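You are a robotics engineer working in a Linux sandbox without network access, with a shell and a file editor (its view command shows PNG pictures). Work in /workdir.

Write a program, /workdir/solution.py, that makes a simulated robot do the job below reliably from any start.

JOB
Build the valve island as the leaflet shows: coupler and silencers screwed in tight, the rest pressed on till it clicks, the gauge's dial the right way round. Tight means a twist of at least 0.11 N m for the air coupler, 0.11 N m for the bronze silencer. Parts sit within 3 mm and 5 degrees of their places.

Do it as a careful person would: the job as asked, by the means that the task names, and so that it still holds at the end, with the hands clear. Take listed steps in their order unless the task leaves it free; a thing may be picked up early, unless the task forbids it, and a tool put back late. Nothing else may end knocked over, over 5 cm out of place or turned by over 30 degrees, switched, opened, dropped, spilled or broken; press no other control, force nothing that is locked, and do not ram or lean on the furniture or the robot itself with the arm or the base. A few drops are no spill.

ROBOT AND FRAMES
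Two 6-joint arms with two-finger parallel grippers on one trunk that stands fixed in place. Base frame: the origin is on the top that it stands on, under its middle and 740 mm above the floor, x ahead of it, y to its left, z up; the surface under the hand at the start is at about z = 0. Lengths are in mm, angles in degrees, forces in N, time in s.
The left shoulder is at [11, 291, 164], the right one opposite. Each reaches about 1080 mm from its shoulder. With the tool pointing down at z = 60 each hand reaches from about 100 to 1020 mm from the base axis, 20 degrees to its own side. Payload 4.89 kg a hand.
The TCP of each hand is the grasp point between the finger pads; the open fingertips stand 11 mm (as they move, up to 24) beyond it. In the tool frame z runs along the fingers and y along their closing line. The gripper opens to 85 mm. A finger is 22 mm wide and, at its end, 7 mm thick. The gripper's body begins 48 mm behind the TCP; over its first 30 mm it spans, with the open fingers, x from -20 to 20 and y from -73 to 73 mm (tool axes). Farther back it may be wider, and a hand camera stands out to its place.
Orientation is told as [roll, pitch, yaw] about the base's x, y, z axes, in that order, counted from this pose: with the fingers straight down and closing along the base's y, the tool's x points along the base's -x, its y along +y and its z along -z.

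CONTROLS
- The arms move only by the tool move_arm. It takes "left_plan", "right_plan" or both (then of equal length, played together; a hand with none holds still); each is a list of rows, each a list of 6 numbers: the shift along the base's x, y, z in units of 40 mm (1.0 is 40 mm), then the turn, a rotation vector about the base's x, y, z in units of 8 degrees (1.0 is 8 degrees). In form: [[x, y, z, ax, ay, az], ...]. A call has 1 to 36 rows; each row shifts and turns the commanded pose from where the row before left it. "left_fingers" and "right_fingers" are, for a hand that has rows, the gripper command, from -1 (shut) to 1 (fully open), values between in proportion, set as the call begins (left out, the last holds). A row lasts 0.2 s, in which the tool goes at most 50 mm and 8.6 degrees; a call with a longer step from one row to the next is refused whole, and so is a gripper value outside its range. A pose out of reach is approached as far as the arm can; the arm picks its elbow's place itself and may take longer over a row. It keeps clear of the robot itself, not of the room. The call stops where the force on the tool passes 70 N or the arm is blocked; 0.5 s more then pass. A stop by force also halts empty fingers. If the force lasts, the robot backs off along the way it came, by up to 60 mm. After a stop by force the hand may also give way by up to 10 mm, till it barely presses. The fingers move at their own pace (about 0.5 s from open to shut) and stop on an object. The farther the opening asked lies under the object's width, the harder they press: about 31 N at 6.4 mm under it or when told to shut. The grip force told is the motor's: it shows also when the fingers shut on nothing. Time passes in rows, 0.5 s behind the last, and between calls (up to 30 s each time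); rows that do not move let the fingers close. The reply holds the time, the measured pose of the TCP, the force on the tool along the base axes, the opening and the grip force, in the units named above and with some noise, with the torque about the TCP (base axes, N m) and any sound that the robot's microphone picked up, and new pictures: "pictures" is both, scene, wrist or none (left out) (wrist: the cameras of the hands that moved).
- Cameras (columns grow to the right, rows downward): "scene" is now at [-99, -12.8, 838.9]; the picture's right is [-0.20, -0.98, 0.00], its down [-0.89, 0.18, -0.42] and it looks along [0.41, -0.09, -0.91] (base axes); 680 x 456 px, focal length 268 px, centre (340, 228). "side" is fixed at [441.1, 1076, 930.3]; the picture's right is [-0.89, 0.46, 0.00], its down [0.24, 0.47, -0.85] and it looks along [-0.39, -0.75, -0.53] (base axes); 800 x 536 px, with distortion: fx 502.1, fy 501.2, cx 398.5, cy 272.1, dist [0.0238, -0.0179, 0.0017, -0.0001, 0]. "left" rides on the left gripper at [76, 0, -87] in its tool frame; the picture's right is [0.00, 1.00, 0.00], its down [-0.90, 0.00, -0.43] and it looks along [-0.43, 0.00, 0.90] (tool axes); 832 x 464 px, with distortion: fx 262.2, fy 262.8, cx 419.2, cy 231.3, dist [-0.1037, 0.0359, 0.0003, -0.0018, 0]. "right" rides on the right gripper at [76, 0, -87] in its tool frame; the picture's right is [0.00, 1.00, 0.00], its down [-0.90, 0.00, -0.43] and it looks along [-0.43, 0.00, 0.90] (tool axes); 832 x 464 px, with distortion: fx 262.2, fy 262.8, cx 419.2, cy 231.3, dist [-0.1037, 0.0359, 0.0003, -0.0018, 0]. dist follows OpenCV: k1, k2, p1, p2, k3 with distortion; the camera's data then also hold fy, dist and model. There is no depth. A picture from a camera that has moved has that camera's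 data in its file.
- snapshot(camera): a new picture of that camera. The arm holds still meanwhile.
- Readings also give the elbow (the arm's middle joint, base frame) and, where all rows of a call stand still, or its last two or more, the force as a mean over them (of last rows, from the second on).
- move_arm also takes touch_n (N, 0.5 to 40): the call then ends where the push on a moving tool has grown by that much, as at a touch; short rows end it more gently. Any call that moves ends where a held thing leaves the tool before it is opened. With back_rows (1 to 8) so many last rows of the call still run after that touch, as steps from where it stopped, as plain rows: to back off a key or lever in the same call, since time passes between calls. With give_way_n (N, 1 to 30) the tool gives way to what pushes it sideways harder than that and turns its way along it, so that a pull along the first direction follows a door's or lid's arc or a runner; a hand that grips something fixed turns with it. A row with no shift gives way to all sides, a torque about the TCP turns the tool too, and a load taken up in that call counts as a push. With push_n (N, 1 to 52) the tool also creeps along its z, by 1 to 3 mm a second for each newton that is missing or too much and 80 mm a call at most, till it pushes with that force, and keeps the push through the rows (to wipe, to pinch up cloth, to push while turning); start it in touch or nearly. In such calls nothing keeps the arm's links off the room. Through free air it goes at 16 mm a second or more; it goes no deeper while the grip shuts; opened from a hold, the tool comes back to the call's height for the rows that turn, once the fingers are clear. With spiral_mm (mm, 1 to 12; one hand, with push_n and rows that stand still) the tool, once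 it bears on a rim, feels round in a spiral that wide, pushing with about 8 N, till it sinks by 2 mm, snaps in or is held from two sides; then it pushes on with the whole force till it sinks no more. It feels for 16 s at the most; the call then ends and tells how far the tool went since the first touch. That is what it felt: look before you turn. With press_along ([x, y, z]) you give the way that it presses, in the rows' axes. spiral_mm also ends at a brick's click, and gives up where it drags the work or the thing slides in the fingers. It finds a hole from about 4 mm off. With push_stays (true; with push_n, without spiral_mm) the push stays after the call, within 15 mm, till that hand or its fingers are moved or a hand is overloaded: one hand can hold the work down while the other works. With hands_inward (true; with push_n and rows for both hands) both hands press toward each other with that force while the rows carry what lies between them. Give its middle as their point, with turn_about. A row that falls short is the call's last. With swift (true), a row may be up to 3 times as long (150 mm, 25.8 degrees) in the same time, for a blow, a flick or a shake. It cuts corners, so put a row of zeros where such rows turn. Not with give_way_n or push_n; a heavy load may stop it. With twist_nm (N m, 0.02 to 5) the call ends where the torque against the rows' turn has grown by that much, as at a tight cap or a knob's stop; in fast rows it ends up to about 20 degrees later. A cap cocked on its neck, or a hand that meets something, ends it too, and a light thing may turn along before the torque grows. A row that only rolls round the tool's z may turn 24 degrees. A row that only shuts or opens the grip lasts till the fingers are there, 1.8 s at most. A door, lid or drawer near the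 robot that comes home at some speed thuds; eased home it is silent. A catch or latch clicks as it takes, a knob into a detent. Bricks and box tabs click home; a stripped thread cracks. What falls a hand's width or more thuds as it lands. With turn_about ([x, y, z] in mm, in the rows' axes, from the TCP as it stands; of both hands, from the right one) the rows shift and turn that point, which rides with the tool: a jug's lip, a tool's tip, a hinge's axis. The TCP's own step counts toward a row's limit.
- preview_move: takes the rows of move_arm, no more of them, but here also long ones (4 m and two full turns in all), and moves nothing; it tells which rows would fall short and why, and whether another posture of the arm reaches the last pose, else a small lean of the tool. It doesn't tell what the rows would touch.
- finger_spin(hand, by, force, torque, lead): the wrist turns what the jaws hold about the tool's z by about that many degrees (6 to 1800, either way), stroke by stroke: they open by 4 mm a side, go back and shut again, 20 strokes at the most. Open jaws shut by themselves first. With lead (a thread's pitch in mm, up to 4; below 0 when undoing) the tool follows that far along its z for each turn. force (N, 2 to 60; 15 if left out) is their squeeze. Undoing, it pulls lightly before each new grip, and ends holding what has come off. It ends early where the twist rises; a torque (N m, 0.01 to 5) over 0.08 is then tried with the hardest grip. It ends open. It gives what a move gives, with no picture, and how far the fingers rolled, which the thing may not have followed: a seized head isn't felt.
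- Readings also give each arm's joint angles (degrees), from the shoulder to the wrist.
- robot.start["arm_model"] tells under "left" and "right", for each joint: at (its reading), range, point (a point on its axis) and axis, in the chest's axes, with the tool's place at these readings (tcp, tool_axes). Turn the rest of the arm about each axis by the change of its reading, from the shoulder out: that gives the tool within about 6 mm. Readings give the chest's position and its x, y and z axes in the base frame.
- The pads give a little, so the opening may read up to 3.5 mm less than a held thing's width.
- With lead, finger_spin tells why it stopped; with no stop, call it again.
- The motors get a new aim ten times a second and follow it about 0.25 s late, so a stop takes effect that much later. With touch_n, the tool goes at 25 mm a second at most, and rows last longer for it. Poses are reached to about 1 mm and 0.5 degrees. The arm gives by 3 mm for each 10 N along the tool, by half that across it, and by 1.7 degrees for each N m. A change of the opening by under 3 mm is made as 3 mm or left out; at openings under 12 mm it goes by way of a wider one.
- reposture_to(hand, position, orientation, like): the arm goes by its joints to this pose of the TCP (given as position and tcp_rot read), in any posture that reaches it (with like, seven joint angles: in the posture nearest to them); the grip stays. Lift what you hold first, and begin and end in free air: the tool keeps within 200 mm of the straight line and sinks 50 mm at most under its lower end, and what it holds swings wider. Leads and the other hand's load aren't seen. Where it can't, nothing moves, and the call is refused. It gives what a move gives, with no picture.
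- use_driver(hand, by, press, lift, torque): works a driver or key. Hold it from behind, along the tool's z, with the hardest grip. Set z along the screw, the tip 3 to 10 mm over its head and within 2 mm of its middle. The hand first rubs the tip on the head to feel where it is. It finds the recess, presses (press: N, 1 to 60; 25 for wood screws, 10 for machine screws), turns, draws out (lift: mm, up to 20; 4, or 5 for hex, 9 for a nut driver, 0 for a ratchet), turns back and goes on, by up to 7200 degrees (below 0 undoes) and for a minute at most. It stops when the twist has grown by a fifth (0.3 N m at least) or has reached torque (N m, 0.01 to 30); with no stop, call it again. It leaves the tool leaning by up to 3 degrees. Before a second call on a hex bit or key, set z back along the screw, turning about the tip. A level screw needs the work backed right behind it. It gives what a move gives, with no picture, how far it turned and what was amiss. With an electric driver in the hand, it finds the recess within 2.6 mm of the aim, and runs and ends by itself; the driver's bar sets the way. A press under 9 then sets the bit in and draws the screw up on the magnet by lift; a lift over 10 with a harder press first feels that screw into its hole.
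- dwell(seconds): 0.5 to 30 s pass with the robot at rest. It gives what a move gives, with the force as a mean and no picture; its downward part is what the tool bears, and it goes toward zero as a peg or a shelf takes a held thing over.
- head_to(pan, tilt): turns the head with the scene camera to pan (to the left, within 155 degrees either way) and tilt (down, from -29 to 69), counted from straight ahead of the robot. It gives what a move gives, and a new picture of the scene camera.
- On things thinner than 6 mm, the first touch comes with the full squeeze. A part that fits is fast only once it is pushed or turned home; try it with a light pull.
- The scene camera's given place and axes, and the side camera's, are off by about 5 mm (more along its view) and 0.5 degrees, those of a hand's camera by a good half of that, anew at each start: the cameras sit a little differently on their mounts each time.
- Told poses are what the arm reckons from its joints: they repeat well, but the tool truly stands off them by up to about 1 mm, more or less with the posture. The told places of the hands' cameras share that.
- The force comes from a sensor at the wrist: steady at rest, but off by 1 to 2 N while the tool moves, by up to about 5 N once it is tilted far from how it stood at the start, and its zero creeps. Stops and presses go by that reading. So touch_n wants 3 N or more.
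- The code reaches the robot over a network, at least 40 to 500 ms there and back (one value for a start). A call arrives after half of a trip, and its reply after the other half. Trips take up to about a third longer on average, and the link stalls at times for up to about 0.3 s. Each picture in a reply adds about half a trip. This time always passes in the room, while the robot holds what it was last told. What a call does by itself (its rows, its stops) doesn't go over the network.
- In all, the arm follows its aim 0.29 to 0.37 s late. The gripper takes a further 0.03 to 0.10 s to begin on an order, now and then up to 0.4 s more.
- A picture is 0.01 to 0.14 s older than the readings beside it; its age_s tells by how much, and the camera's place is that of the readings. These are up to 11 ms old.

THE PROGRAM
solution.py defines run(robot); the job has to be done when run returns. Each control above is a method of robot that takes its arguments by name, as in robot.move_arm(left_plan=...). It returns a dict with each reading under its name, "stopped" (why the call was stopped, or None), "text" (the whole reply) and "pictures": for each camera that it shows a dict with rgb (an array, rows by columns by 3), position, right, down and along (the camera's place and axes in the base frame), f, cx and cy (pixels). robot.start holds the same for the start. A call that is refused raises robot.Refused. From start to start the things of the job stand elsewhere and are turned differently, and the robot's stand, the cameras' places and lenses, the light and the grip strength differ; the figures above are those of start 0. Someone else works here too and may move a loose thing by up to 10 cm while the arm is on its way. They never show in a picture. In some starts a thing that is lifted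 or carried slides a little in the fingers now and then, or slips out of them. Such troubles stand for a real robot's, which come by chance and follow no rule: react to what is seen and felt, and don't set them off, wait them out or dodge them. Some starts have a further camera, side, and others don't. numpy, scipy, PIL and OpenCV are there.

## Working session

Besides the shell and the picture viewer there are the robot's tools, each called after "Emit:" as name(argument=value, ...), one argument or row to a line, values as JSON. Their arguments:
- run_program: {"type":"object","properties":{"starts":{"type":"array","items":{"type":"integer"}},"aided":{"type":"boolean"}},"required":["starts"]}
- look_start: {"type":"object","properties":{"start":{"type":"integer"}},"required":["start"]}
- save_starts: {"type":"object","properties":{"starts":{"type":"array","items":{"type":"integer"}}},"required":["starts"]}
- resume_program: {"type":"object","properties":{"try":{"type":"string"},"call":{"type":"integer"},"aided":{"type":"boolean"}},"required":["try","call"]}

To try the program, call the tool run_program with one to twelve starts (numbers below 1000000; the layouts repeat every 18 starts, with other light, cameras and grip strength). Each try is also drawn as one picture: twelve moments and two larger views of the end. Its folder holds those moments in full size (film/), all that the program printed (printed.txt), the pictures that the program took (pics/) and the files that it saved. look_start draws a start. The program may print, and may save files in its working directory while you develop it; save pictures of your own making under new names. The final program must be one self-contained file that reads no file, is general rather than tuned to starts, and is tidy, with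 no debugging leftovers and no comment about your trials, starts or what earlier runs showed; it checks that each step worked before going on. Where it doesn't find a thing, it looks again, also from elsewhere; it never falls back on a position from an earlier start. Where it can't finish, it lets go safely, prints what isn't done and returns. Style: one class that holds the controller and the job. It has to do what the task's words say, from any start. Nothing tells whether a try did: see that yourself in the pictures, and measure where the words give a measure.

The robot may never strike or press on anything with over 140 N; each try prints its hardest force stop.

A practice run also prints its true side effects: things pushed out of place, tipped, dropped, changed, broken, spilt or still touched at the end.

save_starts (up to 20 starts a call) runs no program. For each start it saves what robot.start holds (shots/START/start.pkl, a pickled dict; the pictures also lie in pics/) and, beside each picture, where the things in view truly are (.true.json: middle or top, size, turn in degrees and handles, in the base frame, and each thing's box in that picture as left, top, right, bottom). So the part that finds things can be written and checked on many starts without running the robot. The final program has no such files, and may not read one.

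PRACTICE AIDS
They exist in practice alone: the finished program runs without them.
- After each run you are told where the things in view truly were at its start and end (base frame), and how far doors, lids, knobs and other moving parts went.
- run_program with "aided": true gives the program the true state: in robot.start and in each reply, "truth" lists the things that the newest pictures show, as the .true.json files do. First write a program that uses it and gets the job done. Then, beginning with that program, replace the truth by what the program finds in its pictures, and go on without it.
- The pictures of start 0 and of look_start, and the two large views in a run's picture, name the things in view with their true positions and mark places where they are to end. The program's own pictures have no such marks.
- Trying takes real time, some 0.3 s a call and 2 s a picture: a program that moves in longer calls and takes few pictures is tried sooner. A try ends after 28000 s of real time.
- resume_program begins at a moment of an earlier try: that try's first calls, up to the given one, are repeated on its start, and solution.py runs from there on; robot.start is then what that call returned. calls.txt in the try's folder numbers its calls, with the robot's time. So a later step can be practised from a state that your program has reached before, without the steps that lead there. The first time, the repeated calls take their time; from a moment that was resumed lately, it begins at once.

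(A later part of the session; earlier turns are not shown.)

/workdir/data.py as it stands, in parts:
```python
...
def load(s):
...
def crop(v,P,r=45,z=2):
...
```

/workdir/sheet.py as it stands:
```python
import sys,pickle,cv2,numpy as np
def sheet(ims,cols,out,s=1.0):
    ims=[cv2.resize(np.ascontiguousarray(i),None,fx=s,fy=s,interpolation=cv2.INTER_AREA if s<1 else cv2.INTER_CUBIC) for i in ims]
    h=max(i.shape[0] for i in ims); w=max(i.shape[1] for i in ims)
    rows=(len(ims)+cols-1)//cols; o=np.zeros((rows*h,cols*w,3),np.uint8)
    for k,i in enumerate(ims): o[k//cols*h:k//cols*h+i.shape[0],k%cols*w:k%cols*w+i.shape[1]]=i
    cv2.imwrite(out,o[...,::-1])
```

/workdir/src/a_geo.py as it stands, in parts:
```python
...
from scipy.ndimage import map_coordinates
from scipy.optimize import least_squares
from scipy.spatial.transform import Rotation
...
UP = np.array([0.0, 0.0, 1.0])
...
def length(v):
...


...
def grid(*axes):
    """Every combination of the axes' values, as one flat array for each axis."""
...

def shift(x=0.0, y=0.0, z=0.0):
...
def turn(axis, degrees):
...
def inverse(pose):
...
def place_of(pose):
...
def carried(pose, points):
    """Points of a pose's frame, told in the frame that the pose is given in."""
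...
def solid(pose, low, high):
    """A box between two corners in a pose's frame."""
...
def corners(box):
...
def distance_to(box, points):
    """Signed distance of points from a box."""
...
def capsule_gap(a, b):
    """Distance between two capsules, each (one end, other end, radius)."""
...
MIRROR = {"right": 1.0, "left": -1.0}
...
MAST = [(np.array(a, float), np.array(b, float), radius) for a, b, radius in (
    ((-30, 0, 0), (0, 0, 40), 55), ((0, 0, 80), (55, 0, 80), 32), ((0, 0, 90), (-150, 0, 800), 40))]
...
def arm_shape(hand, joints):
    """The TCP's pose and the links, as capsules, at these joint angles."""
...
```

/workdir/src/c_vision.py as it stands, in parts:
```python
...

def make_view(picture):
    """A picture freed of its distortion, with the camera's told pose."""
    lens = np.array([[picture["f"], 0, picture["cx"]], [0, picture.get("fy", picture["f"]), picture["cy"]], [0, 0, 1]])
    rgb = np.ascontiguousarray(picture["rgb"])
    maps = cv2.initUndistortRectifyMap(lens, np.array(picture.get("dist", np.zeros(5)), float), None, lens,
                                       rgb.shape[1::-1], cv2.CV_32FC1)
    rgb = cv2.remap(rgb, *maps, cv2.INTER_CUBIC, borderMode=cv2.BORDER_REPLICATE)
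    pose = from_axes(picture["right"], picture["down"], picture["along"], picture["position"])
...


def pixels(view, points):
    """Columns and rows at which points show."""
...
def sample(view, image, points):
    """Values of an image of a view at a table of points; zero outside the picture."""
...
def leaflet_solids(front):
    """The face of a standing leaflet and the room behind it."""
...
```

View /workdir/v/a.png

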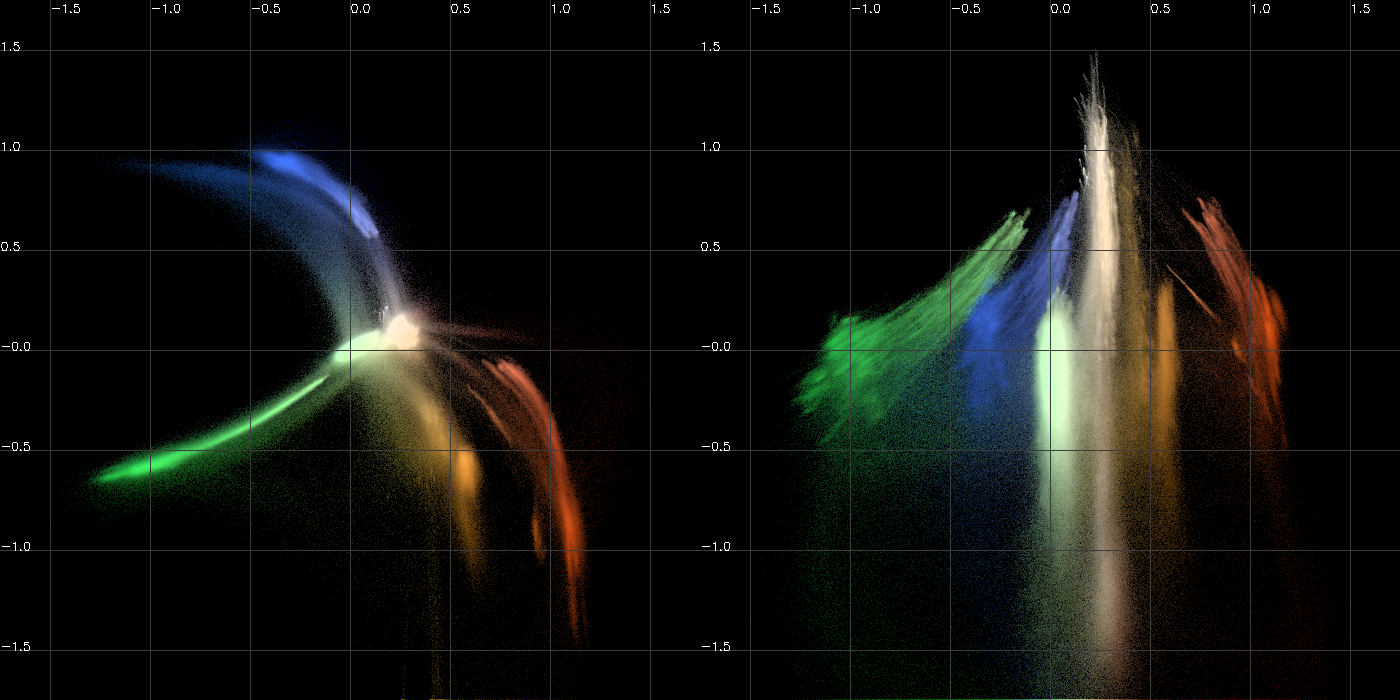

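```bash
cd /workdir/src && cat > b_model.py <<'EOF'
# ---------------------------------------------------------------------------------------------
# The work: the bench, told in the manifold's frame, and the parts
# ---------------------------------------------------------------------------------------------

HERE = np.eye(4)
MANIFOLD_TOP, RACK_TOP = 36.0, 20.0
STATIONS = (100, 50, 0, -50, -100)
MANIFOLD = solid(HERE, (-56, -166, 0), (56, 166, MANIFOLD_TOP))
RACK = solid(HERE, (-92, -347, 0), (72, -213, RACK_TOP))
GASKETS = [solid(shift(20, y, MANIFOLD_TOP), (-32, -12, 0), (32, 12, 0.5)) for y in STATIONS]
PINS = [solid(shift(20, y, MANIFOLD_TOP), (-23, -5, 0), (20, 5, 10)) for y in STATIONS]
FOOT = [solid(HERE, (-65, -172, 0), (65, 172, 8))] + [solid(shift(x, y), (-9, -8, 0), (9, 8, 6))
                                                      for x in (-39, 39) for y in (-180, 180)]
# The manifold's ports (x, y and radius) and the rack's holes.
PORTS = np.array([(34, 148, 5.15), (-34, 148, 6.55), (-32, -148, 6.55), (34, -148, 6.55)]
                 + [(-40, y, 5.15) for y in STATIONS])
RACK_HOLES = np.array([(x, y - 280, RACK_TOP) for x, row in ((52, (47, 0, -47)), (-10, (40, 0, -47)),
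                                                             (-70, (40, 0, -40))) for y in row])
# Kept out of: the wall behind the bench and the work places at either side.
SURROUNDINGS = [solid(HERE, (425, -1500, 0), (600, 1500, 1500)), solid(HERE, (-400, -1400, 0), (450, -720, 130)),
                solid(HERE, (-41, 450, 0), (-19, 540, 8)), solid(HERE, (-54, 465, 0), (-6, 525, 70)),
                solid(HERE, (-70, 598, 0), (70, 1200, 170)), solid(HERE, (180, 510, 0), (450, 1200, 280))]
# A leaflet stands like a tent: its width, the length of its face and how far that leans back.
LEAFLET_WIDTH, LEAFLET_FACE, LEAFLET_LEAN = 420.0, 300.0, 28.0
# The part of the bench where loose parts may lie.
BENCH = solid(HERE, (-400, -600, -1), (400, 600, 200))

GREY, BLACK, BRONZE, BLUE, GREEN, ORANGE = range(6)


def drum(colour, bottom, top, radius, top_radius=None, x=0.0):
    """A round piece of a part."""
    angle, end = grid(np.radians(np.arange(0, 360, 22.5)), (0, 1))
    radii = np.where(end > 0, top_radius or radius, radius)
    points = np.stack([x + radii * np.cos(angle), radii * np.sin(angle), bottom + end * (top - bottom)], -1)
    return Record(colour=colour, points=points, low=points.min(0), high=points.max(0))


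def block(colour, low, high):
    """A box-shaped piece of a part."""
    points = corners(solid(HERE, low, high))
    return Record(colour=colour, points=points, low=points.min(0), high=points.max(0))


def valve(name, colour):
    return Record(name=name + " valve", round=False, height=51.0, key=1, sinks=0.0,
                  pieces=[block(GREY, (-32, -12, 0), (32, 12, 12)), block(colour, (-32, -12, 12), (32, 12, 36)),
                          block(GREY, (-13, -10, 36), (5, 10, 36.2)), block(BLACK, (6, -11.5, 36.2), (30, 11.5, 48)),
                          drum(GREY, 48, 50.5, 5, x=18)],
                  rests=[(0, 0, 25.5), (90, 90, 12), (90, -90, 12), (90, 0, 32), (90, 180, 32)])


# For each kind of part: its pieces from the foot up, the piece that gives it away in a picture (key),
# how it can rest (tilt, roll and the height of its middle) and how deep it sinks into a hole.
ORANGE_VALVE, BLUE_VALVE, GREEN_VALVE = valve("orange", ORANGE), valve("blue", BLUE), valve("green", GREEN)
SILENCER = Record(name="silencer", round=True, height=42.0, key=2, sinks=7.0, rests=[(0, 0, 21), (90, 0, 10)],
                  pieces=[drum(BRONZE, 0, 6.5, 6), drum(BRONZE, 6.5, 14.5, 10.3), drum(BRONZE, 14.5, 42, 10, 9)])
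FITTING = Record(name="fitting", round=True, height=34.5, key=2, sinks=11.0, rests=[(0, 0, 17.25), (90, 0, 8)],
                 pieces=[drum(BRONZE, 0, 11, 4.3, 5), drum(GREY, 11, 29, 8), drum(BLUE, 30, 34.5, 7.5)])
GAUGE = Record(name="gauge", round=True, height=37.0, key=2, sinks=10.5, rests=[(0, 0, 18.5), (90, 0, 16.5)],
               pieces=[drum(BRONZE, 0, 18, 5), drum(BLACK, 18, 37, 16.5), drum(GREY, 37, 37.1, 15.2)])
COUPLER = Record(name="coupler", round=True, height=47.0, key=1, sinks=6.0, rests=[(0, 0, 23.5), (90, 0, 11)],
                 pieces=[drum(BRONZE, 0, 6, 6), drum(GREY, 6, 26, 11.3), drum(GREY, 26, 47, 5.5)])
KINDS = [ORANGE_VALVE, BLUE_VALVE, GREEN_VALVE, SILENCER, FITTING, GAUGE, COUPLER]
# The needle at rest, counted from the dial's twelve o'clock, which is the gauge's x axis.
NEEDLE_BEARING = 135.0


EOF
cat >> c_vision.py <<'EOF'
def rays_meet(box, origin, rays):
    """Which of the rays from a point pass through a box."""
    start = ((origin - place_of(box.pose)) @ box.pose[:3, :3]).astype(np.float32)
    near, far = 0, np.inf
    for axis in range(3):
        way = rays @ box.pose[:3, axis].astype(np.float32) + np.float32(1e-9)
        a, b = (-box.half[axis] - start[axis]) / way, (box.half[axis] - start[axis]) / way
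        near, far = np.maximum(near, np.minimum(a, b)), np.minimum(far, np.maximum(a, b))
    return near < far


def read_colours(view, manifold, screens, links):
    """Gives a view of a hand's camera its votes: for each colour and pixel, from -1 (not so) to 1.

    Colours are judged against the mat's. Pixels that show the robot or one of the screens don't vote,
    and the fixture's own greys and blacks count for nothing.
    """
    rows, columns = np.mgrid[:FREE_ROWS, :view.rgb.shape[1]]
    rays = np.stack([columns, rows, np.ones_like(rows)], -1) @ (view.pose[:3, :3] @ inverse(view.lens)).T
    rays, origin = rays.astype(np.float32), place_of(view.pose)
    ground = origin + rays[::8, ::8] * (origin[2] / np.maximum(-rays[::8, ::8, 2:], 0.05))
    hidden = distance_to(placed(manifold, BENCH), ground) > 0
    for link in links:
        hidden |= capsule_gap((origin, ground, 0), link) < 14
    hidden = cv2.resize(hidden.astype(np.uint8), rays.shape[1::-1], interpolation=cv2.INTER_NEAREST) > 0
    hidden |= np.any([rays_meet(box, origin, rays) for box in screens], 0)
    fixture = np.any([rays_meet(placed(manifold, box), origin, rays) for box in [MANIFOLD, RACK] + FOOT], 0)
    fixture = cv2.dilate(fixture.astype(np.uint8), np.ones((3, 3))) > 0

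    logs = np.log(cv2.GaussianBlur(view.rgb[:FREE_ROWS].astype(np.float32), (0, 0), 0.7) + 6)
    greenish = (logs[..., 1] > logs[..., 0] + 0.03) & (logs[..., 1] > logs[..., 2] + 0.03)
    mat = greenish & ~fixture & ~hidden
    logs -= np.median(logs[mat] if mat.sum() > 2000 else logs.reshape(-1, 3), 0)
    red, blue, light = logs[..., 0] - logs[..., 1], logs[..., 2] - logs[..., 1], logs.mean(-1)

    def above(value, limit, soft):
        return np.clip((value - limit) / (2 * soft) + 0.5, 0, 1)

    bright = np.maximum(light, 0)
    share = np.zeros((6,) + light.shape, np.float32)
    share[BLUE] = above(blue, 0.36, 0.12)
    share[GREEN] = above(0.35 * bright - red - blue, 0.36, 0.1) * above(-red, 0.03, 0.05) * above(-blue, 0, 0.05)
    share[ORANGE] = above(red + 0.25 * blue, 0.56, 0.08)
    share[BRONZE] = above(-blue, 0.14, 0.08) * above(red, 0.16, 0.08) * (1 - share[ORANGE])
    neutral = above(red + 0.1 * bright, 0.17, 0.06) * np.clip(1 - share.sum(0), 0, 1)
    share[GREY] = neutral * above(light, -0.75, 0.3)
    share[BLACK] = np.maximum(neutral * above(-light, 0.1, 0.4), above(-light, 1.2, 0.3))
    view.votes = np.where(fixture, 1.3 * share - 0.3, 2 * share - 1)
    view.votes[GREY][fixture] = 0.3 * share[GREY][fixture] - 0.3
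    view.votes[:, hidden] = 0
    view.open, view.fixture, view.redness = ~hidden, fixture, red


def placed(pose, box):
    return Record(pose=pose @ box.pose, half=box.half)


def shows(view, point):
    """Whether a point, with some room round it, lies in the voting part of a view."""
    column, row = np.round(pixels(view, point)).astype(int)
    rows, columns = view.open.shape
    return 12 < row < rows - 12 and 12 < column < columns - 12 and view.open[row, column]


def part_pose(kind, state):
    """A part's pose from the place of its middle, its yaw, its tilt and its roll."""
    pose = np.eye(4)
    pose[:3, :3] = Rotation.from_euler("ZYZ", state[3:], degrees=True).as_matrix()
    pose[:3, 3] = state[:3] - pose[:3, 2] * kind.height / 2
    return pose


def middle_of(piece):
    return (piece.low + piece.high) / 2


def cut_out(view, point, reach, size=160):
    """The votes round a point as a small view of their own."""
    around = pixels(view, point + reach * np.concatenate([np.eye(3), -np.eye(3)]))
    middle = pixels(view, point)
    zoom = size / 2 / np.abs(around - middle).max()
    warp = np.column_stack([zoom * np.eye(2), size / 2 - zoom * middle])
    return Record(pose=view.pose, lens=np.vstack([warp, [0, 0, 1]]) @ view.lens, weight=1 / zoom ** 2,
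                  votes=[cv2.warpAffine(votes, warp, (size, size)) for votes in view.votes],
                  open=cv2.warpAffine((view.open & ~view.fixture).astype(np.float32), warp, (size, size)))


def outlines(view, kind, pose):
    """A part's pieces as seen in a view, nearest first, each with the mask of the pixels that show it."""
    eye = (place_of(view.pose) - place_of(pose)) @ pose[:3, 2]
    free = np.ones(view.open.shape, np.uint8)
    for piece in sorted(kind.pieces, key=lambda piece: max(piece.low[2] - eye, eye - piece.high[2])):
        hull = cv2.convexHull(np.round(16 * pixels(view, carried(pose, piece.points))).astype(np.int32))
        left = cv2.fillConvexPoly(free.copy(), hull, 0, shift=4)
        yield piece, free - left
        free = left


def support(views, kind, pose):
    """The sum of the votes for a part at a pose, in pixels."""
    return sum(view.weight * cv2.mean(view.votes[piece.colour], mask)[0] * cv2.countNonZero(mask)
               for view in views for piece, mask in outlines(view, kind, pose))


def refine(views, kind, state, free, stride=2.5):
    """Adjusts the free numbers of a part's state to the votes: (support, state)."""
    steps = np.diag(stride * np.array([1, 1, 1, 3, 3, 3]))[list(free)]
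    fit = minimize(lambda x: -support(views, kind, part_pose(kind, state + x @ steps)), np.zeros(len(steps)),
                   method="Nelder-Mead", options={"xatol": 0.04, "fatol": np.inf, "maxfev": 50 * len(steps),
                                                  "initial_simplex": np.vstack([np.eye(len(steps)), [-0.4] * len(steps)])})
    return -fit.fun, state + fit.x @ steps


def likeness(views, kind, pose):
    """How well a pose explains the views, up to 1: its own pixels agree, and those round it don't."""
    votes, area, key_votes, key_area, around = 0.0, 1e-9, 0.0, 1e-9, []
    colour = kind.pieces[kind.key].colour
    for view in views:
        masks = list(outlines(view, kind, pose))
        for piece, mask in masks:
            counted = (view.open if piece.colour == GREY else np.ones_like(view.open))[mask > 0].sum() * view.weight
            given = view.votes[piece.colour][mask > 0].sum() * view.weight
            votes, area = votes + given, area + counted
            if piece.colour == colour:
                key_votes, key_area = key_votes + given, key_area + counted
        whole = sum(mask for _, mask in masks)
        ring = cv2.dilate(whole, np.ones((25, 25))) - cv2.dilate(whole, np.ones((11, 11)))
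        around.append(cv2.mean(np.maximum(view.votes[colour], 0), ring)[0])
    return min(votes / area, key_votes / key_area + 0.15 if key_area > 20 else 1, 1.1 - 1.5 * min(around))


def blank(views, kind, pose):
    """Takes the pixels that show a known part out of the vote."""
    for view in views:
        whole = sum(mask for _, mask in outlines(view, kind, pose))
        view.votes[:, cv2.dilate(whole, np.ones((3, 3))) > 0] = -0.2


def hints(view, kind, manifold):
    """Starting states for each patch of a kind's key colour in a view, in every way that it may rest."""
    key = kind.pieces[kind.key]
    size = np.sort(key.high - key.low)[1] * view.lens[0, 0] / view.pose[2, 3]
    patches = cv2.GaussianBlur(np.maximum(view.votes[key.colour], 0), (0, 0), size / 3.5)
    peaks = (patches >= cv2.dilate(patches, np.ones((int(size) | 1,) * 2))) & (patches > (0.15 if kind is FITTING else 0.4))
    for row, column in np.argwhere(peaks):
        ray = view.pose[:3, :3] @ inverse(view.lens) @ [column, row, 1]
        origin = place_of(view.pose)
        on_top = [box for box in (MANIFOLD, RACK)
                  if distance_to(placed(manifold, box), origin + ray * (2 * box.half[2] + 10 - origin[2]) / ray[2]) < 10.5]
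        level = 2 * on_top[0].half[2] if on_top else 0
        states = []
        for tilt, roll, height in kind.rests:
            for yaw in (0,) if kind.round and not tilt else range(0, 360, 20):
                state = np.array([0, 0, level + height, yaw, tilt, roll], float)
                offset = carried(part_pose(kind, state), [middle_of(key)])[0]
                state[:2] = (origin + ray * (offset[2] - origin[2]) / ray[2] - offset)[:2]
                states.append(state)
        yield patches[row, column], np.array(states)


def find_parts(views, manifold, others):
    """The loose parts that the views show, each as a record of kind, pose and likeness."""
    found = []
    for kind in KINDS:
        groups = [(length(states[0, :3] - place_of(view.pose)), view, states)
                  for view in views for _, states in hints(view, kind, manifold)]
        groups = [group[1:] for group in sorted(groups, key=lambda group: group[0])]
        if kind.round:
            groups += [(None, np.array([[*hole + (kind.height / 2 - kind.sinks) * UP, 0, 0, 0]]))
                       for hole in carried(manifold, RACK_HOLES)]
        tried = []
        for view, states in groups:
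            point = states[:, :3].mean(0)
            seeing = sorted((v for v in views if shows(v, point)), key=lambda v: length(point - place_of(v.pose)))[:3]
            if not seeing or any(distance_to(box, point) < 3 for part in found for box in solids_of(part)):
                continue
            if view is not None and any(length(point - other) < 6 for other in tried):
                continue
            tried.append(point)
            part = fit_part([cut_out(v, point, 0.8 * kind.height + 14) for v in seeing], kind, states,
                            view is None, others + [box for part in found for box in solids_of(part)])
            if part is not None:
                blank(views, kind, part.pose)
                found.append(part)
    return found


def solids_of(part):
    return [solid(part.pose, piece.low, piece.high) for piece in part.kind.pieces]


def fit_part(views, kind, states, in_hole, others):
    """The part that the best of the starting states leads to, or None where the views don't bear it out."""
    scores = np.array([support(views[:1], kind, part_pose(kind, state)) for state in states])
    if scores.max() <= 0:
        return None
    fits = [refine(views, kind, state, (0, 1) if kind.round and not state[4] else (0, 1, 3))
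            for state in states[np.argsort(-scores)[:1 if kind.round else 2]]]
    score, state = max(fits, key=lambda fit: fit[0])
    if in_hole and length(state[:2] - states[0, :2]) > 3:
        return None
    if likeness(views, kind, part_pose(kind, state)) < 0.1:
        return None
    points = carried(part_pose(kind, state), np.concatenate([piece.points for piece in kind.pieces]))
    if len(views) > 1 and not in_hole and min(distance_to(box, points).min() for box in others) < 4:
        free = (0, 1, 2, 3, 4) if kind.round else range(6)
        propped = refine(views, kind, refine(views, kind, state, free, 4)[1], free)
        if propped[0] > 1.03 * score and (abs(propped[1] - state)[2:] > (3, 360, 6, 6)).any():
            state = propped[1]
    pose = part_pose(kind, state)
    part = Record(kind=kind, pose=pose, likeness=likeness(views, kind, pose))
    return part if part.likeness > 0.3 else None


def needle_bearing(view, pose):
    """Which way the red needle of an upright gauge points, and how clearly it shows."""
    angles = np.arange(360.0)
    radii = np.linspace(4, 11, 8)[:, None, None]
    middle = carried(pose, [[0, 0, GAUGE.height]])[0]
    redness = sample(view, view.redness, middle + radii * turn("z", angles)[:, :3, 0]).mean(0)
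    redness -= np.median(redness)
    near = redness.argmax() + np.arange(-20, 21)
    weights = np.maximum(redness[near % 360] - redness.max() / 3, 0)
    return np.average(near, weights=weights + 1e-9), redness.max()


EOF
python - <<'EOF'
s=open('/workdir/src/c_vision.py').read()
s=s.replace('''def make_view(''','''# A hand camera's rows above this one are free of the fingers.
FREE_ROWS = 245


def make_view(''',1)
open('/workdir/src/c_vision.py','w').write(s)
s=open('/workdir/src/a_geo.py').read()
s=s.replace("import least_squares","import least_squares, minimize")
open('/workdir/src/a_geo.py','w').write(s)
EOF
cd /workdir; cat > t4.py <<'EOF'
from data import *
import sys,time
np.set_printoptions(suppress=True,precision=1,linewidth=200)
def prep(d,l):
    M=d['man'][l['hand']]; scr=[placed(M,b) for b in SURROUNDINGS+leaflet_solids(d['leaflet'])]
    links=MAST+[c for h in MIRROR for n,c in arm_shape(h,l['joints'][h])[1].items() if h!=l['hand'] or n in('column','shoulder','upper arm','elbow','forearm')]
    read_colours(l['view'],M,scr,links); return l['view']
def mid(p): return carried(p.pose,[[0,0,p.kind.height/2]])[0]
def tilt(p): return np.degrees(np.arccos(np.clip(p.pose[2,2],-1,1)))
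def same(p,t): return all(w in t['name'] for w in p.kind.name.split())
def draw(v,p,r=50,z=2):
    im=v.rgb.copy(); c=mid(p); im=crop(v,c,r,z); u=pixels(v,c)
    for pc in p.kind.pieces:
        h=cv2.convexHull(np.round(16*((pixels(v,carried(p.pose,pc.points))-u)*z+r*z)).astype('i4')); cv2.polylines(im,[h],True,(255,0,255),1,cv2.LINE_AA,4)
    return im
if __name__=='__main__':
  for s in map(int,sys.argv[1:]):
    d=load(s); t0=time.time(); M=d['man']['right']
    V=[prep(d,l) for l in d['log'] if l['tag']=='survey']; t1=time.time()
    P=find_parts(V,M,[placed(M,b) for b in [MANIFOLD,RACK]+FOOT]); print('start',s,len(P),round(t1-t0,1),round(time.time()-t1,1))
    used=[]; txt=[]
    for t in d['things']:
        c=[p for p in P if same(p,t) and length(mid(p)-t['centre'])<15]
        if not c: print('   MISSED',t['name'],t['centre'],t['tilt']); continue
        p=c[0]; used.append(id(p)); e=length(mid(p)-t['centre'])
        txt.append('%s %.2f'%(p.kind.name[:3],p.likeness))
        if e>3 or abs(tilt(p)-t['tilt'])>6: print('   off',t['name'],t['centre'],t['tilt'],mid(p),round(tilt(p)),round(p.likeness,2))
    print('  ',' '.join(txt))
    for p in P:
        if id(p) not in used: print('   FALSE',p.kind.name,mid(p),mid(p)[:2]-M[:2,3],round(tilt(p)),round(p.likeness,2))
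EOF
export OMP_NUM_THREADS=1 OPENBLAS_NUM_THREADS=1; (python t4.py 0 1 2 4 5 6 7 8 > o1.txt 2>&1 &  python t4.py 9 10 11 12 13 14 15 17 > o2.txt 2>&1; wait); cat o1.txt o2.txt
```

```text
start 0 33 0.7 2.2
   MISSED air coupler [323.0, -284.0, 11.0] 90
   fit 0.67 sil 0.79 gau 0.48 sil 0.87 fit 0.68 fit 0.69 fit 0.67 fit 0.69 gre 0.50 blu 0.73 blu 0.54 ora 0.87 gre 0.66
   FALSE gauge [ 324.9 -282.7   18.5] [  14.7 -192.4] 0 0.31
   FALSE gauge [ 505.3 -654.3   18.5] [ 195. -564.] 0 0.38
   FALSE gauge [ 591.8 -653.6   18.5] [ 281.5 -563.2] 0 0.53
   FALSE gauge [ 645.9 -653.6   18.5] [ 335.6 -563.2] 0 0.47
   FALSE gauge [ 462.6 -654.2   18.5] [ 152.4 -563.9] 0 0.6
   FALSE gauge [ 543.4 -651.5   25.4] [ 233.1 -561.1] 22 0.79
   FALSE gauge [ -42.2 -653.2   18.5] [-352.5 -562.8] 0 0.31
   FALSE coupler [ 343.3 -660.8   11. ] [  33.  -570.4] 90 0.81
   FALSE coupler [ 387.3 -658.4    9.9] [  77.1 -568.1] 71 0.86
   FALSE coupler [ 568.4 -666.    32.1] [ 258.1 -575.7] 103 0.35
   FALSE coupler [ 429.1 -667.3    3.3] [ 118.9 -576.9] 68 0.78
   FALSE coupler [ 622.3 -664.9   30.7] [ 312.1 -574.6] 92 0.47
   FALSE coupler [ -83.1 -524.8   11. ] [-393.4 -434.4] 90 0.69
   FALSE coupler [ 687.  -663.2   23.5] [ 376.7 -572.9] 0 0.9
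   FALSE coupler [  -5.4 -657.8   11. ] [-315.7 -567.5] 90 0.44
   FALSE coupler [ 496.4 -695.    11. ] [ 186.1 -604.7] 90 0.48
   FALSE coupler [ -83.  -590.5   11. ] [-393.3 -500.1] 90 0.74
   FALSE coupler [ -81. -647.   11.] [-391.3 -556.7] 90 0.75
   FALSE coupler [ 310.3 -662.9   11. ] [   0.1 -572.5] 90 0.66
   FALSE coupler [ 388.8 -675.8   21.6] [  78.5 -585.5] 84 0.47
start 1 26 0.6 1.8
   off bronze silencer [367.0, -350.0, 10.0] 91 [ 363.5 -350.    10. ] 90 0.75
   gau 0.56 sil 0.75 sil 0.82 fit 0.62 cou 0.67 fit 0.62 fit 0.44 fit 0.70 fit 0.70 blu 0.48 blu 0.54 gre 0.70 gre 0.84 ora 0.78
   FALSE fitting [-84.4 292.4   8. ] [-393.8  282.7] 90 0.53
   FALSE gauge [ 456.3 -571.9   16.5] [ 147.  -581.6] 90 0.47
   FALSE gauge [ 566.7 -551.1   18.5] [ 257.4 -560.8] 0 0.4
   FALSE gauge [ 409.4 -575.6   16.5] [ 100.1 -585.3] 90 0.36
   FALSE gauge [ 309.6 -578.4   16.5] [   0.3 -588.1] 90 0.37
   FALSE gauge [ 367.7 -577.    16.5] [  58.4 -586.7] 90 0.34
   FALSE gauge [ 669.9 -559.6   16.5] [ 360.6 -569.3] 90 0.45
   FALSE coupler [ 484.1 -552.4   34.7] [ 174.8 -562.2] 40 0.77
   FALSE coupler [ 543.7 -569.5   11. ] [ 234.4 -579.3] 90 0.43
   FALSE coupler [ 329.6 -565.7    2.2] [  20.3 -575.5] 86 0.48
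   FALSE coupler [ 619.3 -563.4   23.5] [ 310.  -573.1] 0 0.46
   FALSE coupler [ 261.3 -566.8   11. ] [ -48.  -576.5] 90 0.83
start 2 25 0.6 1.8
   MISSED push-in fitting [444.0, -57.0, 8.0] 90
   MISSED green solenoid valve [483.0, 320.0, 12.0] 90
   gau 0.60 sil 0.81 fit 0.65 sil 0.86 cou 0.68 fit 0.59 fit 0.64 fit 0.48 blu 0.65 blu 0.68 gre 0.42 ora 0.71
   FALSE fitting [-94.  273.3   8. ] [-404.8  263.2] 90 0.59
   FALSE gauge [ 471.2 -571.3   16.5] [ 160.4 -581.4] 90 0.49
   FALSE gauge [ 238.8 -546.2   18.5] [ -71.9 -556.3] 0 0.58
   FALSE gauge [ 582.6 -550.1   18.5] [ 271.8 -560.3] 0 0.55
   FALSE gauge [ 407.1 -572.7   16.5] [  96.3 -582.8] 90 0.36
   FALSE gauge [ 338.4 -576.7   16.5] [  27.6 -586.9] 90 0.41
   FALSE gauge [ 441.5 -570.6    2.5] [ 130.8 -580.8] 57 0.38
   FALSE gauge [ 658.4 -578.    16.5] [ 347.6 -588.2] 90 0.41
   FALSE coupler [ 500.1 -556.3   23.5] [ 189.3 -566.5] 0 0.73
   FALSE coupler [ 288.6 -560.1   11. ] [ -22.2 -570.3] 90 0.83
   FALSE coupler [ 364.1 -556.2   11. ] [  53.3 -566.3] 90 0.7
   FALSE coupler [ 685.  -556.1   11. ] [ 374.3 -566.2] 90 0.62
   FALSE coupler [ 545.7 -561.8   18.8] [ 234.9 -572. ] 24 0.76
start 4 27 0.6 1.7
   off bronze silencer [407.0, -418.0, 10.0] 91 [ 407.5 -414.4   10. ] 90 0.72
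   off push-in fitting [325.0, -274.0, 10.0] 101 [ 325.3 -274.2    8. ] 90 0.87
   MISSED green solenoid valve [502.0, 267.0, 12.0] 90
   gau 0.56 sil 0.72 sil 0.76 fit 0.66 cou 0.78 fit 0.87 fit 0.63 fit 0.69 fit 0.74 blu 0.66 blu 0.52 gre 0.68 ora 0.77
   FALSE green valve [487.7 274.5  32. ] [176.7 363.8] 90 0.58
   FALSE gauge [ 141.  -653.4   18.5] [-170.  -564.1] 0 0.51
   FALSE gauge [ 211.1 -655.6   18.5] [ -99.8 -566.3] 0 0.45
   FALSE gauge [ 351.1 -666.    16.5] [  40.2 -576.7] 90 0.46
   FALSE gauge [  62.1 -654.5   18.5] [-248.8 -565.2] 0 0.49
   FALSE gauge [ -69.2 -674.1   16.5] [-380.2 -584.8] 90 0.41
   FALSE gauge [ 286.7 -655.1   18.5] [ -24.3 -565.8] 0 0.48
   FALSE gauge [ 385.8 -666.9   16.5] [  74.9 -577.6] 90 0.44
   FALSE gauge [ 436.8 -665.3   16.5] [ 125.9 -576. ] 90 0.49
   FALSE coupler [ 168.9 -670.4   11. ] [-142.  -581.1] 90 0.7
   FALSE coupler [ 246.6 -661.8   11. ] [ -64.4 -572.5] 90 0.71
   FALSE coupler [ 109.4 -647.4   35.9] [-201.6 -558.1] 88 0.86
   FALSE coupler [  -6.6 -656.8   11. ] [-317.6 -567.5] 90 0.64
   FALSE coupler [ 316.1 -655.6   23.5] [   5.2 -566.3] 0 0.95
start 5 24 0.6 2.1
   off push-in fitting [235.0, 4.0, 11.0] 105 [235.3   2.6   8. ] 90 0.42
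   MISSED green solenoid valve [411.0, 436.0, 12.0] 90
   gau 0.59 sil 0.83 sil 0.85 fit 0.68 cou 0.65 fit 0.77 fit 0.63 fit 0.42 fit 0.71 blu 0.38 blu 0.60 ora 0.63 gre 0.80
   FALSE green valve [396.1 427.5  32. ] [ 85.9 418.1] 90 0.57
   FALSE fitting [-83.5 291.5   8. ] [-393.7  282.1] 90 0.41
   FALSE gauge [ 443.6 -570.9   16.5] [ 133.4 -580.3] 90 0.47
   FALSE gauge [ 276.9 -547.5   18.5] [ -33.3 -556.9] 0 0.57
   FALSE gauge [ 570.6 -551.9   18.5] [ 260.4 -561.3] 0 0.41
   FALSE gauge [ 392.  -574.5   16.5] [  81.8 -583.9] 90 0.37
   FALSE gauge [ 337.2 -578.1   16.5] [  27.  -587.5] 90 0.42
   FALSE gauge [ 475.2 -554.3   20.9] [ 165.  -563.7] 37 0.72
   FALSE gauge [ 358.7 -572.5   -0.5] [  48.5 -581.9] 38 0.37
   FALSE coupler [ 535.3 -567.2   11. ] [ 225.1 -576.6] 90 0.82
   FALSE coupler [ 644.7 -567.9   11. ] [ 334.5 -577.3] 90 0.67
start 6 21 0.7 2.1
   MISSED pressure gauge [250.0, -367.0, 28.0] 0
   MISSED blue solenoid valve [302.0, 176.0, 26.0] 0
   fit 0.65 sil 0.80 fit 0.66 sil 0.81 cou 0.70 fit 0.63 fit 0.61 fit 0.54 gre 0.65 blu 0.67 gre 0.66 ora 0.72
   FALSE fitting [266.8 171.2   8. ] [  6.1 211.4] 90 0.5
   FALSE gauge [ 526.2 -601.3   18.5] [ 265.5 -561. ] 0 0.53
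   FALSE gauge [ 300.8 -617.8   16.5] [  40.1 -577.6] 90 0.47
   FALSE gauge [ 334.9 -617.6   16.5] [  74.2 -577.4] 90 0.45
   FALSE gauge [ 371.2 -617.4   16.5] [ 110.5 -577.2] 90 0.45
   FALSE coupler [ 421.5 -607.3   23.5] [ 160.7 -567.1] 0 0.55
   FALSE coupler [-109.1   52.2   11. ] [-369.8   92.4] 90 0.42
   FALSE coupler [ 484.6 -617.1   11. ] [ 223.9 -576.8] 90 0.65
   FALSE coupler [ 602.  -615.9   11. ] [ 341.3 -575.7] 90 0.76
start 7 26 0.6 1.9
   MISSED push-in fitting [402.0, -316.0, 8.0] 90
   MISSED push-in fitting [403.0, -216.0, 8.0] 90
   MISSED orange solenoid valve [423.0, 153.0, 12.0] 90
   gau 0.60 fit 0.64 sil 0.89 sil 0.81 fit 0.86 cou 0.77 fit 0.76 blu 0.69 blu 0.66 gre 0.52 gre 0.67
   FALSE orange valve [415.9 162.6  32. ] [155.3 402.6] 90 0.37
   FALSE orange valve [434.1 140.6  32. ] [173.5 380.7] 90 0.54
   FALSE gauge [  63.7 -804.8   18.5] [-196.8 -564.7] 0 0.49
   FALSE gauge [  -0.4 -805.6   18.5] [-261.  -565.5] 0 0.46
   FALSE gauge [ 331.2 -805.1   18.5] [  70.6 -565. ] 0 0.53
   FALSE gauge [ -32.6 -803.5   18.5] [-293.1 -563.5] 0 0.48
   FALSE gauge [ 382.3 -802.4   18.5] [ 121.7 -562.4] 0 0.6
   FALSE gauge [ 474.1 -802.4   18.5] [ 213.5 -562.4] 0 0.58
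   FALSE gauge [ 448.8 -830.6   -5.9] [ 188.2 -590.6] 54 0.63
   FALSE gauge [ 279.1 -835.9   16.5] [  18.5 -595.8] 90 0.32
   FALSE coupler [  27.8 -813.4   23.5] [-232.7 -573.4] 0 0.87
   FALSE coupler [ 103.5 -810.    11. ] [-157.1 -569.9] 90 0.6
   FALSE coupler [ 295.1 -806.9    7.8] [  34.5 -566.8] 93 0.65
   FALSE coupler [ 357.5 -807.3   18.3] [  97.  -567.3] 6 0.56
   FALSE coupler [-105.5 -809.9   11. ] [-366.1 -569.9] 90 0.49
start 8 25 0.7 1.7
   sil 0.75 gau 0.41 fit 0.63 fit 0.73 sil 0.89 fit 0.70 cou 0.80 fit 0.66 fit 0.33 blu 0.58 blu 0.61 gre 0.49 gre 0.58 ora 0.75
   FALSE gauge [ 133.6 -653.8   18.5] [-176.8 -564.1] 0 0.59
   FALSE gauge [  70.3 -655.8   18.5] [-240.1 -566.1] 0 0.43
   FALSE gauge [  28.2 -639.2   58.2] [-282.1 -549.6] 55 0.62
   FALSE gauge [ -75.2 -673.4   16.5] [-385.6 -583.7] 90 0.42
   FALSE gauge [ 283.7 -655.5   18.5] [ -26.7 -565.9] 0 0.52
   FALSE coupler [ 179.6 -657.4   11. ] [-130.8 -567.8] 90 0.72
   FALSE coupler [ 103.4 -655.6   33. ] [-207. -566.] 12 0.71
   FALSE coupler [ 243.6 -667.4   11. ] [ -66.8 -577.7] 90 0.46
   FALSE coupler [  34.9 -656.1   23.5] [-275.4 -566.5] 0 0.57
   FALSE coupler [ 210.4 -665.7   11. ] [-100.  -576.1] 90 0.48
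   FALSE coupler [ -28.  -655.7   11. ] [-338.4 -566.1] 90 0.82
start 9 27 0.7 2.0
   MISSED pressure gauge [300.0, -317.0, 28.0] 0
   MISSED push-in fitting [132.0, -316.0, 8.0] 90
   off bronze silencer [399.0, -284.0, 10.0] 91 [ 396.  -281.9   10. ] 90 0.9
   off air coupler [400.0, -115.0, 11.0] 90 [ 397.7 -112.1   23.5] 0 0.34
   MISSED green solenoid valve [513.0, 249.0, 12.0] 90
   MISSED blue solenoid valve [254.0, 291.0, 26.0] 0
   fit 0.78 sil 0.90 sil 0.77 fit 0.59 cou 0.34 fit 0.53 fit 0.55 blu 0.63 gre 0.59 ora 0.72
   FALSE green valve [514.8 233.9  32. ] [205.  223.2] 90 0.71
   FALSE gauge [ 370.3 -109.8   16.5] [  60.5 -120.6] 90 0.57
   FALSE gauge [ 333.9 -551.9   18.5] [  24.  -562.6] 0 0.65
   FALSE gauge [ 370.6 -551.6   22.6] [  60.8 -562.4] 19 0.73
   FALSE gauge [ 400.2 -554.    18.5] [  90.4 -564.7] 0 0.73
   FALSE gauge [ 433.5 -554.1   18.5] [ 123.7 -564.8] 0 0.73
   FALSE gauge [ 468.7 -552.8   18.5] [ 158.9 -563.5] 0 0.66
   FALSE gauge [ 225.9 -547.3   18.5] [ -84. -558.] 0 0.57
   FALSE gauge [ 268.3 -546.8   18.5] [ -41.5 -557.5] 0 0.53
   FALSE gauge [ 538.6 -554.4   18.5] [ 228.8 -565.1] 0 0.56
   FALSE coupler [ 120.5 -319.3   11. ] [-189.3 -330. ] 90 0.44
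   FALSE coupler [ -83.2 -157.5   11. ] [-393.1 -168.2] 90 0.66
   FALSE coupler [ -83.5 -227.8   11. ] [-393.4 -238.6] 90 0.74
   FALSE coupler [ -83.2 -277.1   11. ] [-393.  -287.8] 90 0.76
   FALSE coupler [ 199.4 -558.3   23.5] [-110.5 -569. ] 0 0.66
   FALSE coupler [ 508.4 -562.3   23.5] [ 198.6 -573. ] 0 0.6
   FALSE coupler [ 309.8 -559.    23.5] [  -0.  -569.8] 0 0.45
start 10 29 0.6 2.2
   MISSED air coupler [464.0, -232.0, 11.0] 90
   off push-in fitting [444.0, -81.0, 8.0] 90 [446.3 -83.7   8. ] 90 0.49
   MISSED blue solenoid valve [176.0, -73.0, 12.0] 90
   MISSED blue solenoid valve [458.0, 108.0, 26.0] 0
   sil 0.77 gau 0.61 sil 0.82 fit 0.65 fit 0.65 fit 0.63 fit 0.67 fit 0.49 gre 0.58 gre 0.66 ora 0.75
   FALSE blue valve [166.  -60.7  32. ] [-143.8   28.8] 90 0.63
   FALSE fitting [446.9  85.9   8. ] [137.1 175.5] 90 0.42
   FALSE gauge [ 140.  -654.4   18.5] [-169.8 -564.8] 0 0.61
   FALSE gauge [  87.2 -655.4   18.5] [-222.6 -565.8] 0 0.54
   FALSE gauge [  54.  -644.5   43.3] [-255.8 -554.9] 44 0.69
   FALSE gauge [ 205.  -656.8   18.5] [-104.8 -567.3] 0 0.56
   FALSE gauge [ -51.4 -677.2   16.5] [-361.2 -587.7] 90 0.4
   FALSE gauge [ 277.6 -655.5   18.5] [ -32.2 -566. ] 0 0.47
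   FALSE gauge [   5.8 -650.1   32.2] [-304.  -560.6] 43 0.51
   FALSE gauge [ 335.3 -667.5   16.5] [  25.5 -577.9] 90 0.34
   FALSE gauge [ 395.5 -667.2   16.5] [  85.7 -577.7] 90 0.45
   FALSE gauge [ 435.3 -667.    16.5] [ 125.5 -577.4] 90 0.5
   FALSE coupler [ 164.6 -671.4   11. ] [-145.2 -581.8] 90 0.58
   FALSE coupler [ 112.6 -659.1   29.6] [-197.2 -569.6] 12 0.42
   FALSE coupler [ 238.9 -666.3   11. ] [ -70.9 -576.8] 90 0.76
   FALSE coupler [ 302.5 -656.4   23.5] [  -7.3 -566.8] 0 0.66
   FALSE coupler [ -70.3 -648.2   11. ] [-380.1 -558.6] 90 0.62
   FALSE coupler [ 358.  -652.6   11. ] [  48.2 -563.1] 90 0.69
start 11 31 0.6 2.1
   off bronze silencer [338.0, -841.0, 10.0] 91 [ 335.1 -842.6   10. ] 90 0.78
   MISSED pressure gauge [250.0, -767.0, 28.0] 0
   MISSED orange solenoid valve [201.0, -184.0, 12.0] 90
   MISSED blue solenoid valve [298.0, -148.0, 26.0] 0
   fit 0.58 fit 0.67 sil 0.78 sil 0.89 fit 0.63 cou 0.67 fit 0.63 fit 0.54 gre 0.68 blu 0.56 gre 0.62
   FALSE fitting [ 292.4 -161.4    8. ] [ 32.7 278.4] 90 0.44
   FALSE fitting [-144.6  -10.8    8. ] [-404.3  429. ] 90 0.57
   FALSE fitting [-144.7   58.2    8. ] [-404.4  497.9] 90 0.54
   FALSE gauge [   93.9 -1003.5    18.5] [-165.8 -563.7] 0 0.51
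   FALSE gauge [  165.1 -1005.8    18.5] [ -94.6 -566. ] 0 0.72
   FALSE gauge [  206.8 -1005.2    18.5] [ -52.9 -565.4] 0 0.64
   FALSE gauge [  271.  -1005.9    18.5] [  11.3 -566.1] 0 0.57
   FALSE gauge [  563.5 -1002.5    18.5] [ 303.8 -562.7] 0 0.52
   FALSE gauge [  -72.5 -1015.7    16.5] [-332.2 -575.9] 90 0.51
   FALSE gauge [ -115.3 -1014.7    16.5] [-375. -575.] 90 0.51
   FALSE coupler [-132.1  -98.9   11. ] [-391.8  340.9] 90 0.8
   FALSE coupler [  131.3 -1015.1    11. ] [-128.4 -575.4] 90 0.86
   FALSE coupler [-131.5 -150.7   11. ] [-391.2  289. ] 90 0.74
   FALSE coupler [  425.8 -1019.3    11. ] [ 166.1 -579.5] 90 0.7
   FALSE coupler [-131.4 -201.8   11. ] [-391.1  238. ] 90 0.77
   FALSE coupler [  244.7 -1015.3    23.5] [ -15.  -575.6] 0 0.44
   FALSE coupler [-132.1 -261.2   11. ] [-391.8  178.5] 90 0.75
   FALSE coupler [-132.1 -557.3   11. ] [-391.9 -117.5] 90 0.8
   FALSE coupler [-133.8 -855.4   11. ] [-393.5 -415.7] 90 0.83
   FALSE coupler [  628.5 -1014.8    11. ] [ 368.8 -575.1] 90 0.76
start 12 31 0.7 1.9
   off bronze silencer [359.0, -778.0, 10.0] 91 [ 358.  -781.1   10. ] 90 0.84
   fit 0.65 fit 0.68 fit 0.62 gau 0.54 sil 0.84 fit 0.70 sil 0.82 cou 0.52 fit 0.67 gre 0.60 blu 0.54 blu 0.69 ora 0.81 gre 0.71
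   FALSE fitting [-145.2   -4.4    8. ] [-405.1  436. ] 90 0.58
   FALSE fitting [-145.1   55.5    8. ] [-405.  496.] 90 0.55
   FALSE gauge [  100.6 -1004.7    18.5] [-159.2 -564.2] 0 0.49
   FALSE gauge [  135.3 -1005.6    18.5] [-124.5 -565.1] 0 0.76
   FALSE gauge [  178.5 -1004.6    18.5] [ -81.3 -564.1] 0 0.72
   FALSE gauge [  231.8 -1004.1    18.5] [ -28.  -563.7] 0 0.63
   FALSE gauge [  287.6 -1003.4    18.5] [  27.7 -562.9] 0 0.56
   FALSE gauge [  560.7 -1001.8    18.5] [ 300.8 -561.3] 0 0.51
   FALSE gauge [  -59.4 -1016.1    16.5] [-319.2 -575.6] 90 0.49
   FALSE gauge [  -94.5 -1016.1    16.5] [-354.3 -575.6] 90 0.5
   FALSE coupler [-133.9 -131.2   11. ] [-393.8  309.3] 90 0.68
   FALSE coupler [-133.9 -182.6   11. ] [-393.7  257.8] 90 0.52
   FALSE coupler [  438.6 -1019.8    11. ] [ 178.7 -579.3] 90 0.54
   FALSE coupler [-132.8 -848.9   11. ] [-392.6 -408.5] 90 0.8
   FALSE coupler [-133.7 -539.5   11. ] [-393.6  -99. ] 90 0.87
   FALSE coupler [  627.8 -1014.     11. ] [ 367.9 -573.6] 90 0.8
   FALSE coupler [-123.6 -993.1   11. ] [-383.5 -552.6] 90 0.76
start 13 23 0.6 1.9
   MISSED pressure gauge [300.0, -317.0, 28.0] 0
   MISSED blue solenoid valve [260.0, 303.0, 26.0] 0
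   fit 0.67 sil 0.83 fit 0.67 sil 0.78 cou 0.83 fit 0.61 fit 0.61 fit 0.61 blu 0.57 gre 0.60 gre 0.64 ora 0.75
   FALSE gauge [ 476.6 -571.5   16.5] [ 165.8 -581.4] 90 0.5
   FALSE gauge [ 240.2 -547.1   18.5] [ -70.6 -557. ] 0 0.6
   FALSE gauge [ 572.1 -551.    18.5] [ 261.3 -560.9] 0 0.42
   FALSE gauge [ 435.3 -568.9   16.5] [ 124.5 -578.8] 90 0.49
   FALSE gauge [ 178.8 -570.8   16.5] [-132.  -580.7] 90 0.42
   FALSE gauge [ 210.4 -567.3    2.6] [-100.4 -577.2] 25 0.51
   FALSE gauge [ 650.1 -580.1   16.5] [ 339.3 -589.9] 90 0.41
   FALSE coupler [ 530.9 -566.2   11. ] [ 220.1 -576. ] 90 0.9
   FALSE coupler [ 299.5 -565.2   11. ] [ -11.3 -575.1] 90 0.77
   FALSE coupler [ 379.1 -562.2   11. ] [  68.3 -572.1] 90 0.84
   FALSE coupler [ 676.1 -563.3   11. ] [ 365.3 -573.2] 90 0.61
start 14 25 0.6 2.0
   gau 0.59 sil 0.90 sil 0.86 cou 0.77 fit 0.69 fit 0.76 fit 0.73 fit 0.64 fit 0.73 blu 0.66 gre 0.61 blu 0.61 ora 0.80 gre 0.62
   FALSE gauge [ 126.8 -655.4   18.5] [-183.2 -565.5] 0 0.64
   FALSE gauge [  82.6 -639.3   52.8] [-227.4 -549.5] 42 0.61
   FALSE gauge [ 213.6 -658.    18.5] [ -96.4 -568.1] 0 0.54
   FALSE gauge [ -71.2 -674.7   16.5] [-381.1 -584.9] 90 0.41
   FALSE gauge [ 373.8 -666.9   16.5] [  63.8 -577. ] 90 0.42
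   FALSE gauge [ 413.2 -666.2   16.5] [ 103.2 -576.4] 90 0.44
   FALSE coupler [ 162.9 -669.9    9. ] [-147.1 -580. ] 50 0.82
   FALSE coupler [ 113.2 -643.8   57. ] [-196.8 -554. ] 23 0.56
   FALSE coupler [ -10.  -657.4   11. ] [-320.  -567.5] 90 0.66
   FALSE coupler [ 448.  -653.2   11. ] [ 138.  -563.4] 90 0.7
   FALSE coupler [ 333.8 -649.4   13.2] [  23.8 -559.5] 75 0.83
start 15 28 0.6 2.1
   off bronze silencer [396.0, -395.0, 10.0] 91 [ 394.9 -392.    10. ] 90 0.87
   off bronze silencer [393.0, -334.0, 10.0] 91 [ 391.3 -335.9   13.4] 78 0.89
   MISSED push-in fitting [477.0, -132.0, 8.0] 90
   MISSED orange solenoid valve [365.0, 235.0, 26.0] 0
   MISSED green solenoid valve [478.0, 242.0, 12.0] 90
   gau 0.57 sil 0.87 sil 0.89 fit 0.68 cou 0.82 fit 0.52 fit 0.56 fit 0.68 blu 0.62 gre 0.64 blu 0.46
   FALSE green valve [465.8 252.4  32. ] [156.  342.5] 90 0.45
   FALSE gauge [ 139.7 -653.2   18.5] [-170.1 -563.2] 0 0.52
   FALSE gauge [ 103.4 -644.4   42.6] [-206.4 -554.4] 40 0.71
   FALSE gauge [  57.8 -656.    18.5] [-252.1 -566. ] 0 0.46
   FALSE gauge [ 207.5 -655.6   18.5] [-102.3 -565.6] 0 0.51
   FALSE gauge [  10.5 -648.5   37.3] [-299.3 -558.5] 50 0.66
   FALSE gauge [ 286.8 -655.5   18.5] [ -23.  -565.5] 0 0.46
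   FALSE gauge [ -58.4 -681.5   16.5] [-368.2 -591.5] 90 0.32
   FALSE gauge [ 389.8 -667.7   16.5] [  80.  -577.7] 90 0.44
   FALSE gauge [ 332.8 -666.2   16.5] [  23.  -576.2] 90 0.46
   FALSE gauge [ 426.7 -667.1   16.5] [ 116.9 -577.1] 90 0.47
   FALSE coupler [ 165.2 -671.5   11. ] [-144.6 -581.4] 90 0.67
   FALSE coupler [ 244.4 -663.6   11. ] [ -65.5 -573.6] 90 0.64
   FALSE coupler [  35.3 -652.1   32.7] [-274.5 -562. ] 26 0.45
   FALSE coupler [ 364.  -651.1   23.5] [  54.2 -561.1] 0 0.59
   FALSE coupler [ -31.  -643.3   30.3] [-340.9 -553.3] 56 0.33
   FALSE coupler [ 310.7 -656.2   23.5] [   0.9 -566.1] 0 0.53
start 17 30 0.7 2.1
   off bronze silencer [339.0, -493.0, 10.0] 91 [ 336.9 -495.2   10. ] 90 0.78
   off pressure gauge [207.0, -399.0, 19.0] 0 [ 208.5 -399.1   20.4] 11 0.54
   off air coupler [368.0, -294.0, 19.0] 48 [ 366.8 -285.7   23.5] 0 0.91
   off push-in fitting [443.0, -65.0, 8.0] 90 [440.7 -67.7   8. ] 90 0.65
   sil 0.78 gau 0.54 sil 0.84 cou 0.91 fit 0.66 fit 0.68 fit 0.66 fit 0.65 fit 0.54 ora 0.43 blu 0.65 blu 0.62 gre 0.56 gre 0.55
   FALSE gauge [ 147.6 -654.5   18.5] [-161.9 -564.2] 0 0.62
   FALSE gauge [ 448.4 -665.5   16.5] [ 138.8 -575.2] 90 0.51
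   FALSE gauge [ 267.6 -655.9   18.5] [ -42.  -565.6] 0 0.44
   FALSE gauge [  58.1 -654.7   18.5] [-251.4 -564.4] 0 0.34
   FALSE gauge [ 360.4 -667.3   16.5] [  50.9 -577. ] 90 0.45
   FALSE gauge [  21.4 -649.5   36.5] [-288.1 -559.2] 45 0.7
   FALSE gauge [ 332.9 -671.4   16.5] [  23.4 -581.1] 90 0.34
   FALSE gauge [ -63.9 -673.    16.5] [-373.4 -582.7] 90 0.38
   FALSE gauge [ 105.9 -652.7   32. ] [-203.7 -562.4] 35 0.69
   FALSE gauge [ 395.4 -670.1   13. ] [  85.8 -579.8] 78 0.51
   FALSE coupler [ 181.9 -668.4   11. ] [-127.7 -578.1] 90 0.43
   FALSE coupler [ 297.4 -657.3   23.5] [ -12.1 -567. ] 0 0.97
   FALSE coupler [ 418.7 -650.6   23.5] [ 109.2 -560.3] 0 0.55
   FALSE coupler [ 231.1 -664.6   11. ] [ -78.5 -574.3] 90 0.75
   FALSE coupler [ -80.  -636.8   11. ] [-389.5 -546.5] 90 0.59
   FALSE coupler [  -8.6 -651.4   35.7] [-318.1 -561.1] 46 0.33
```

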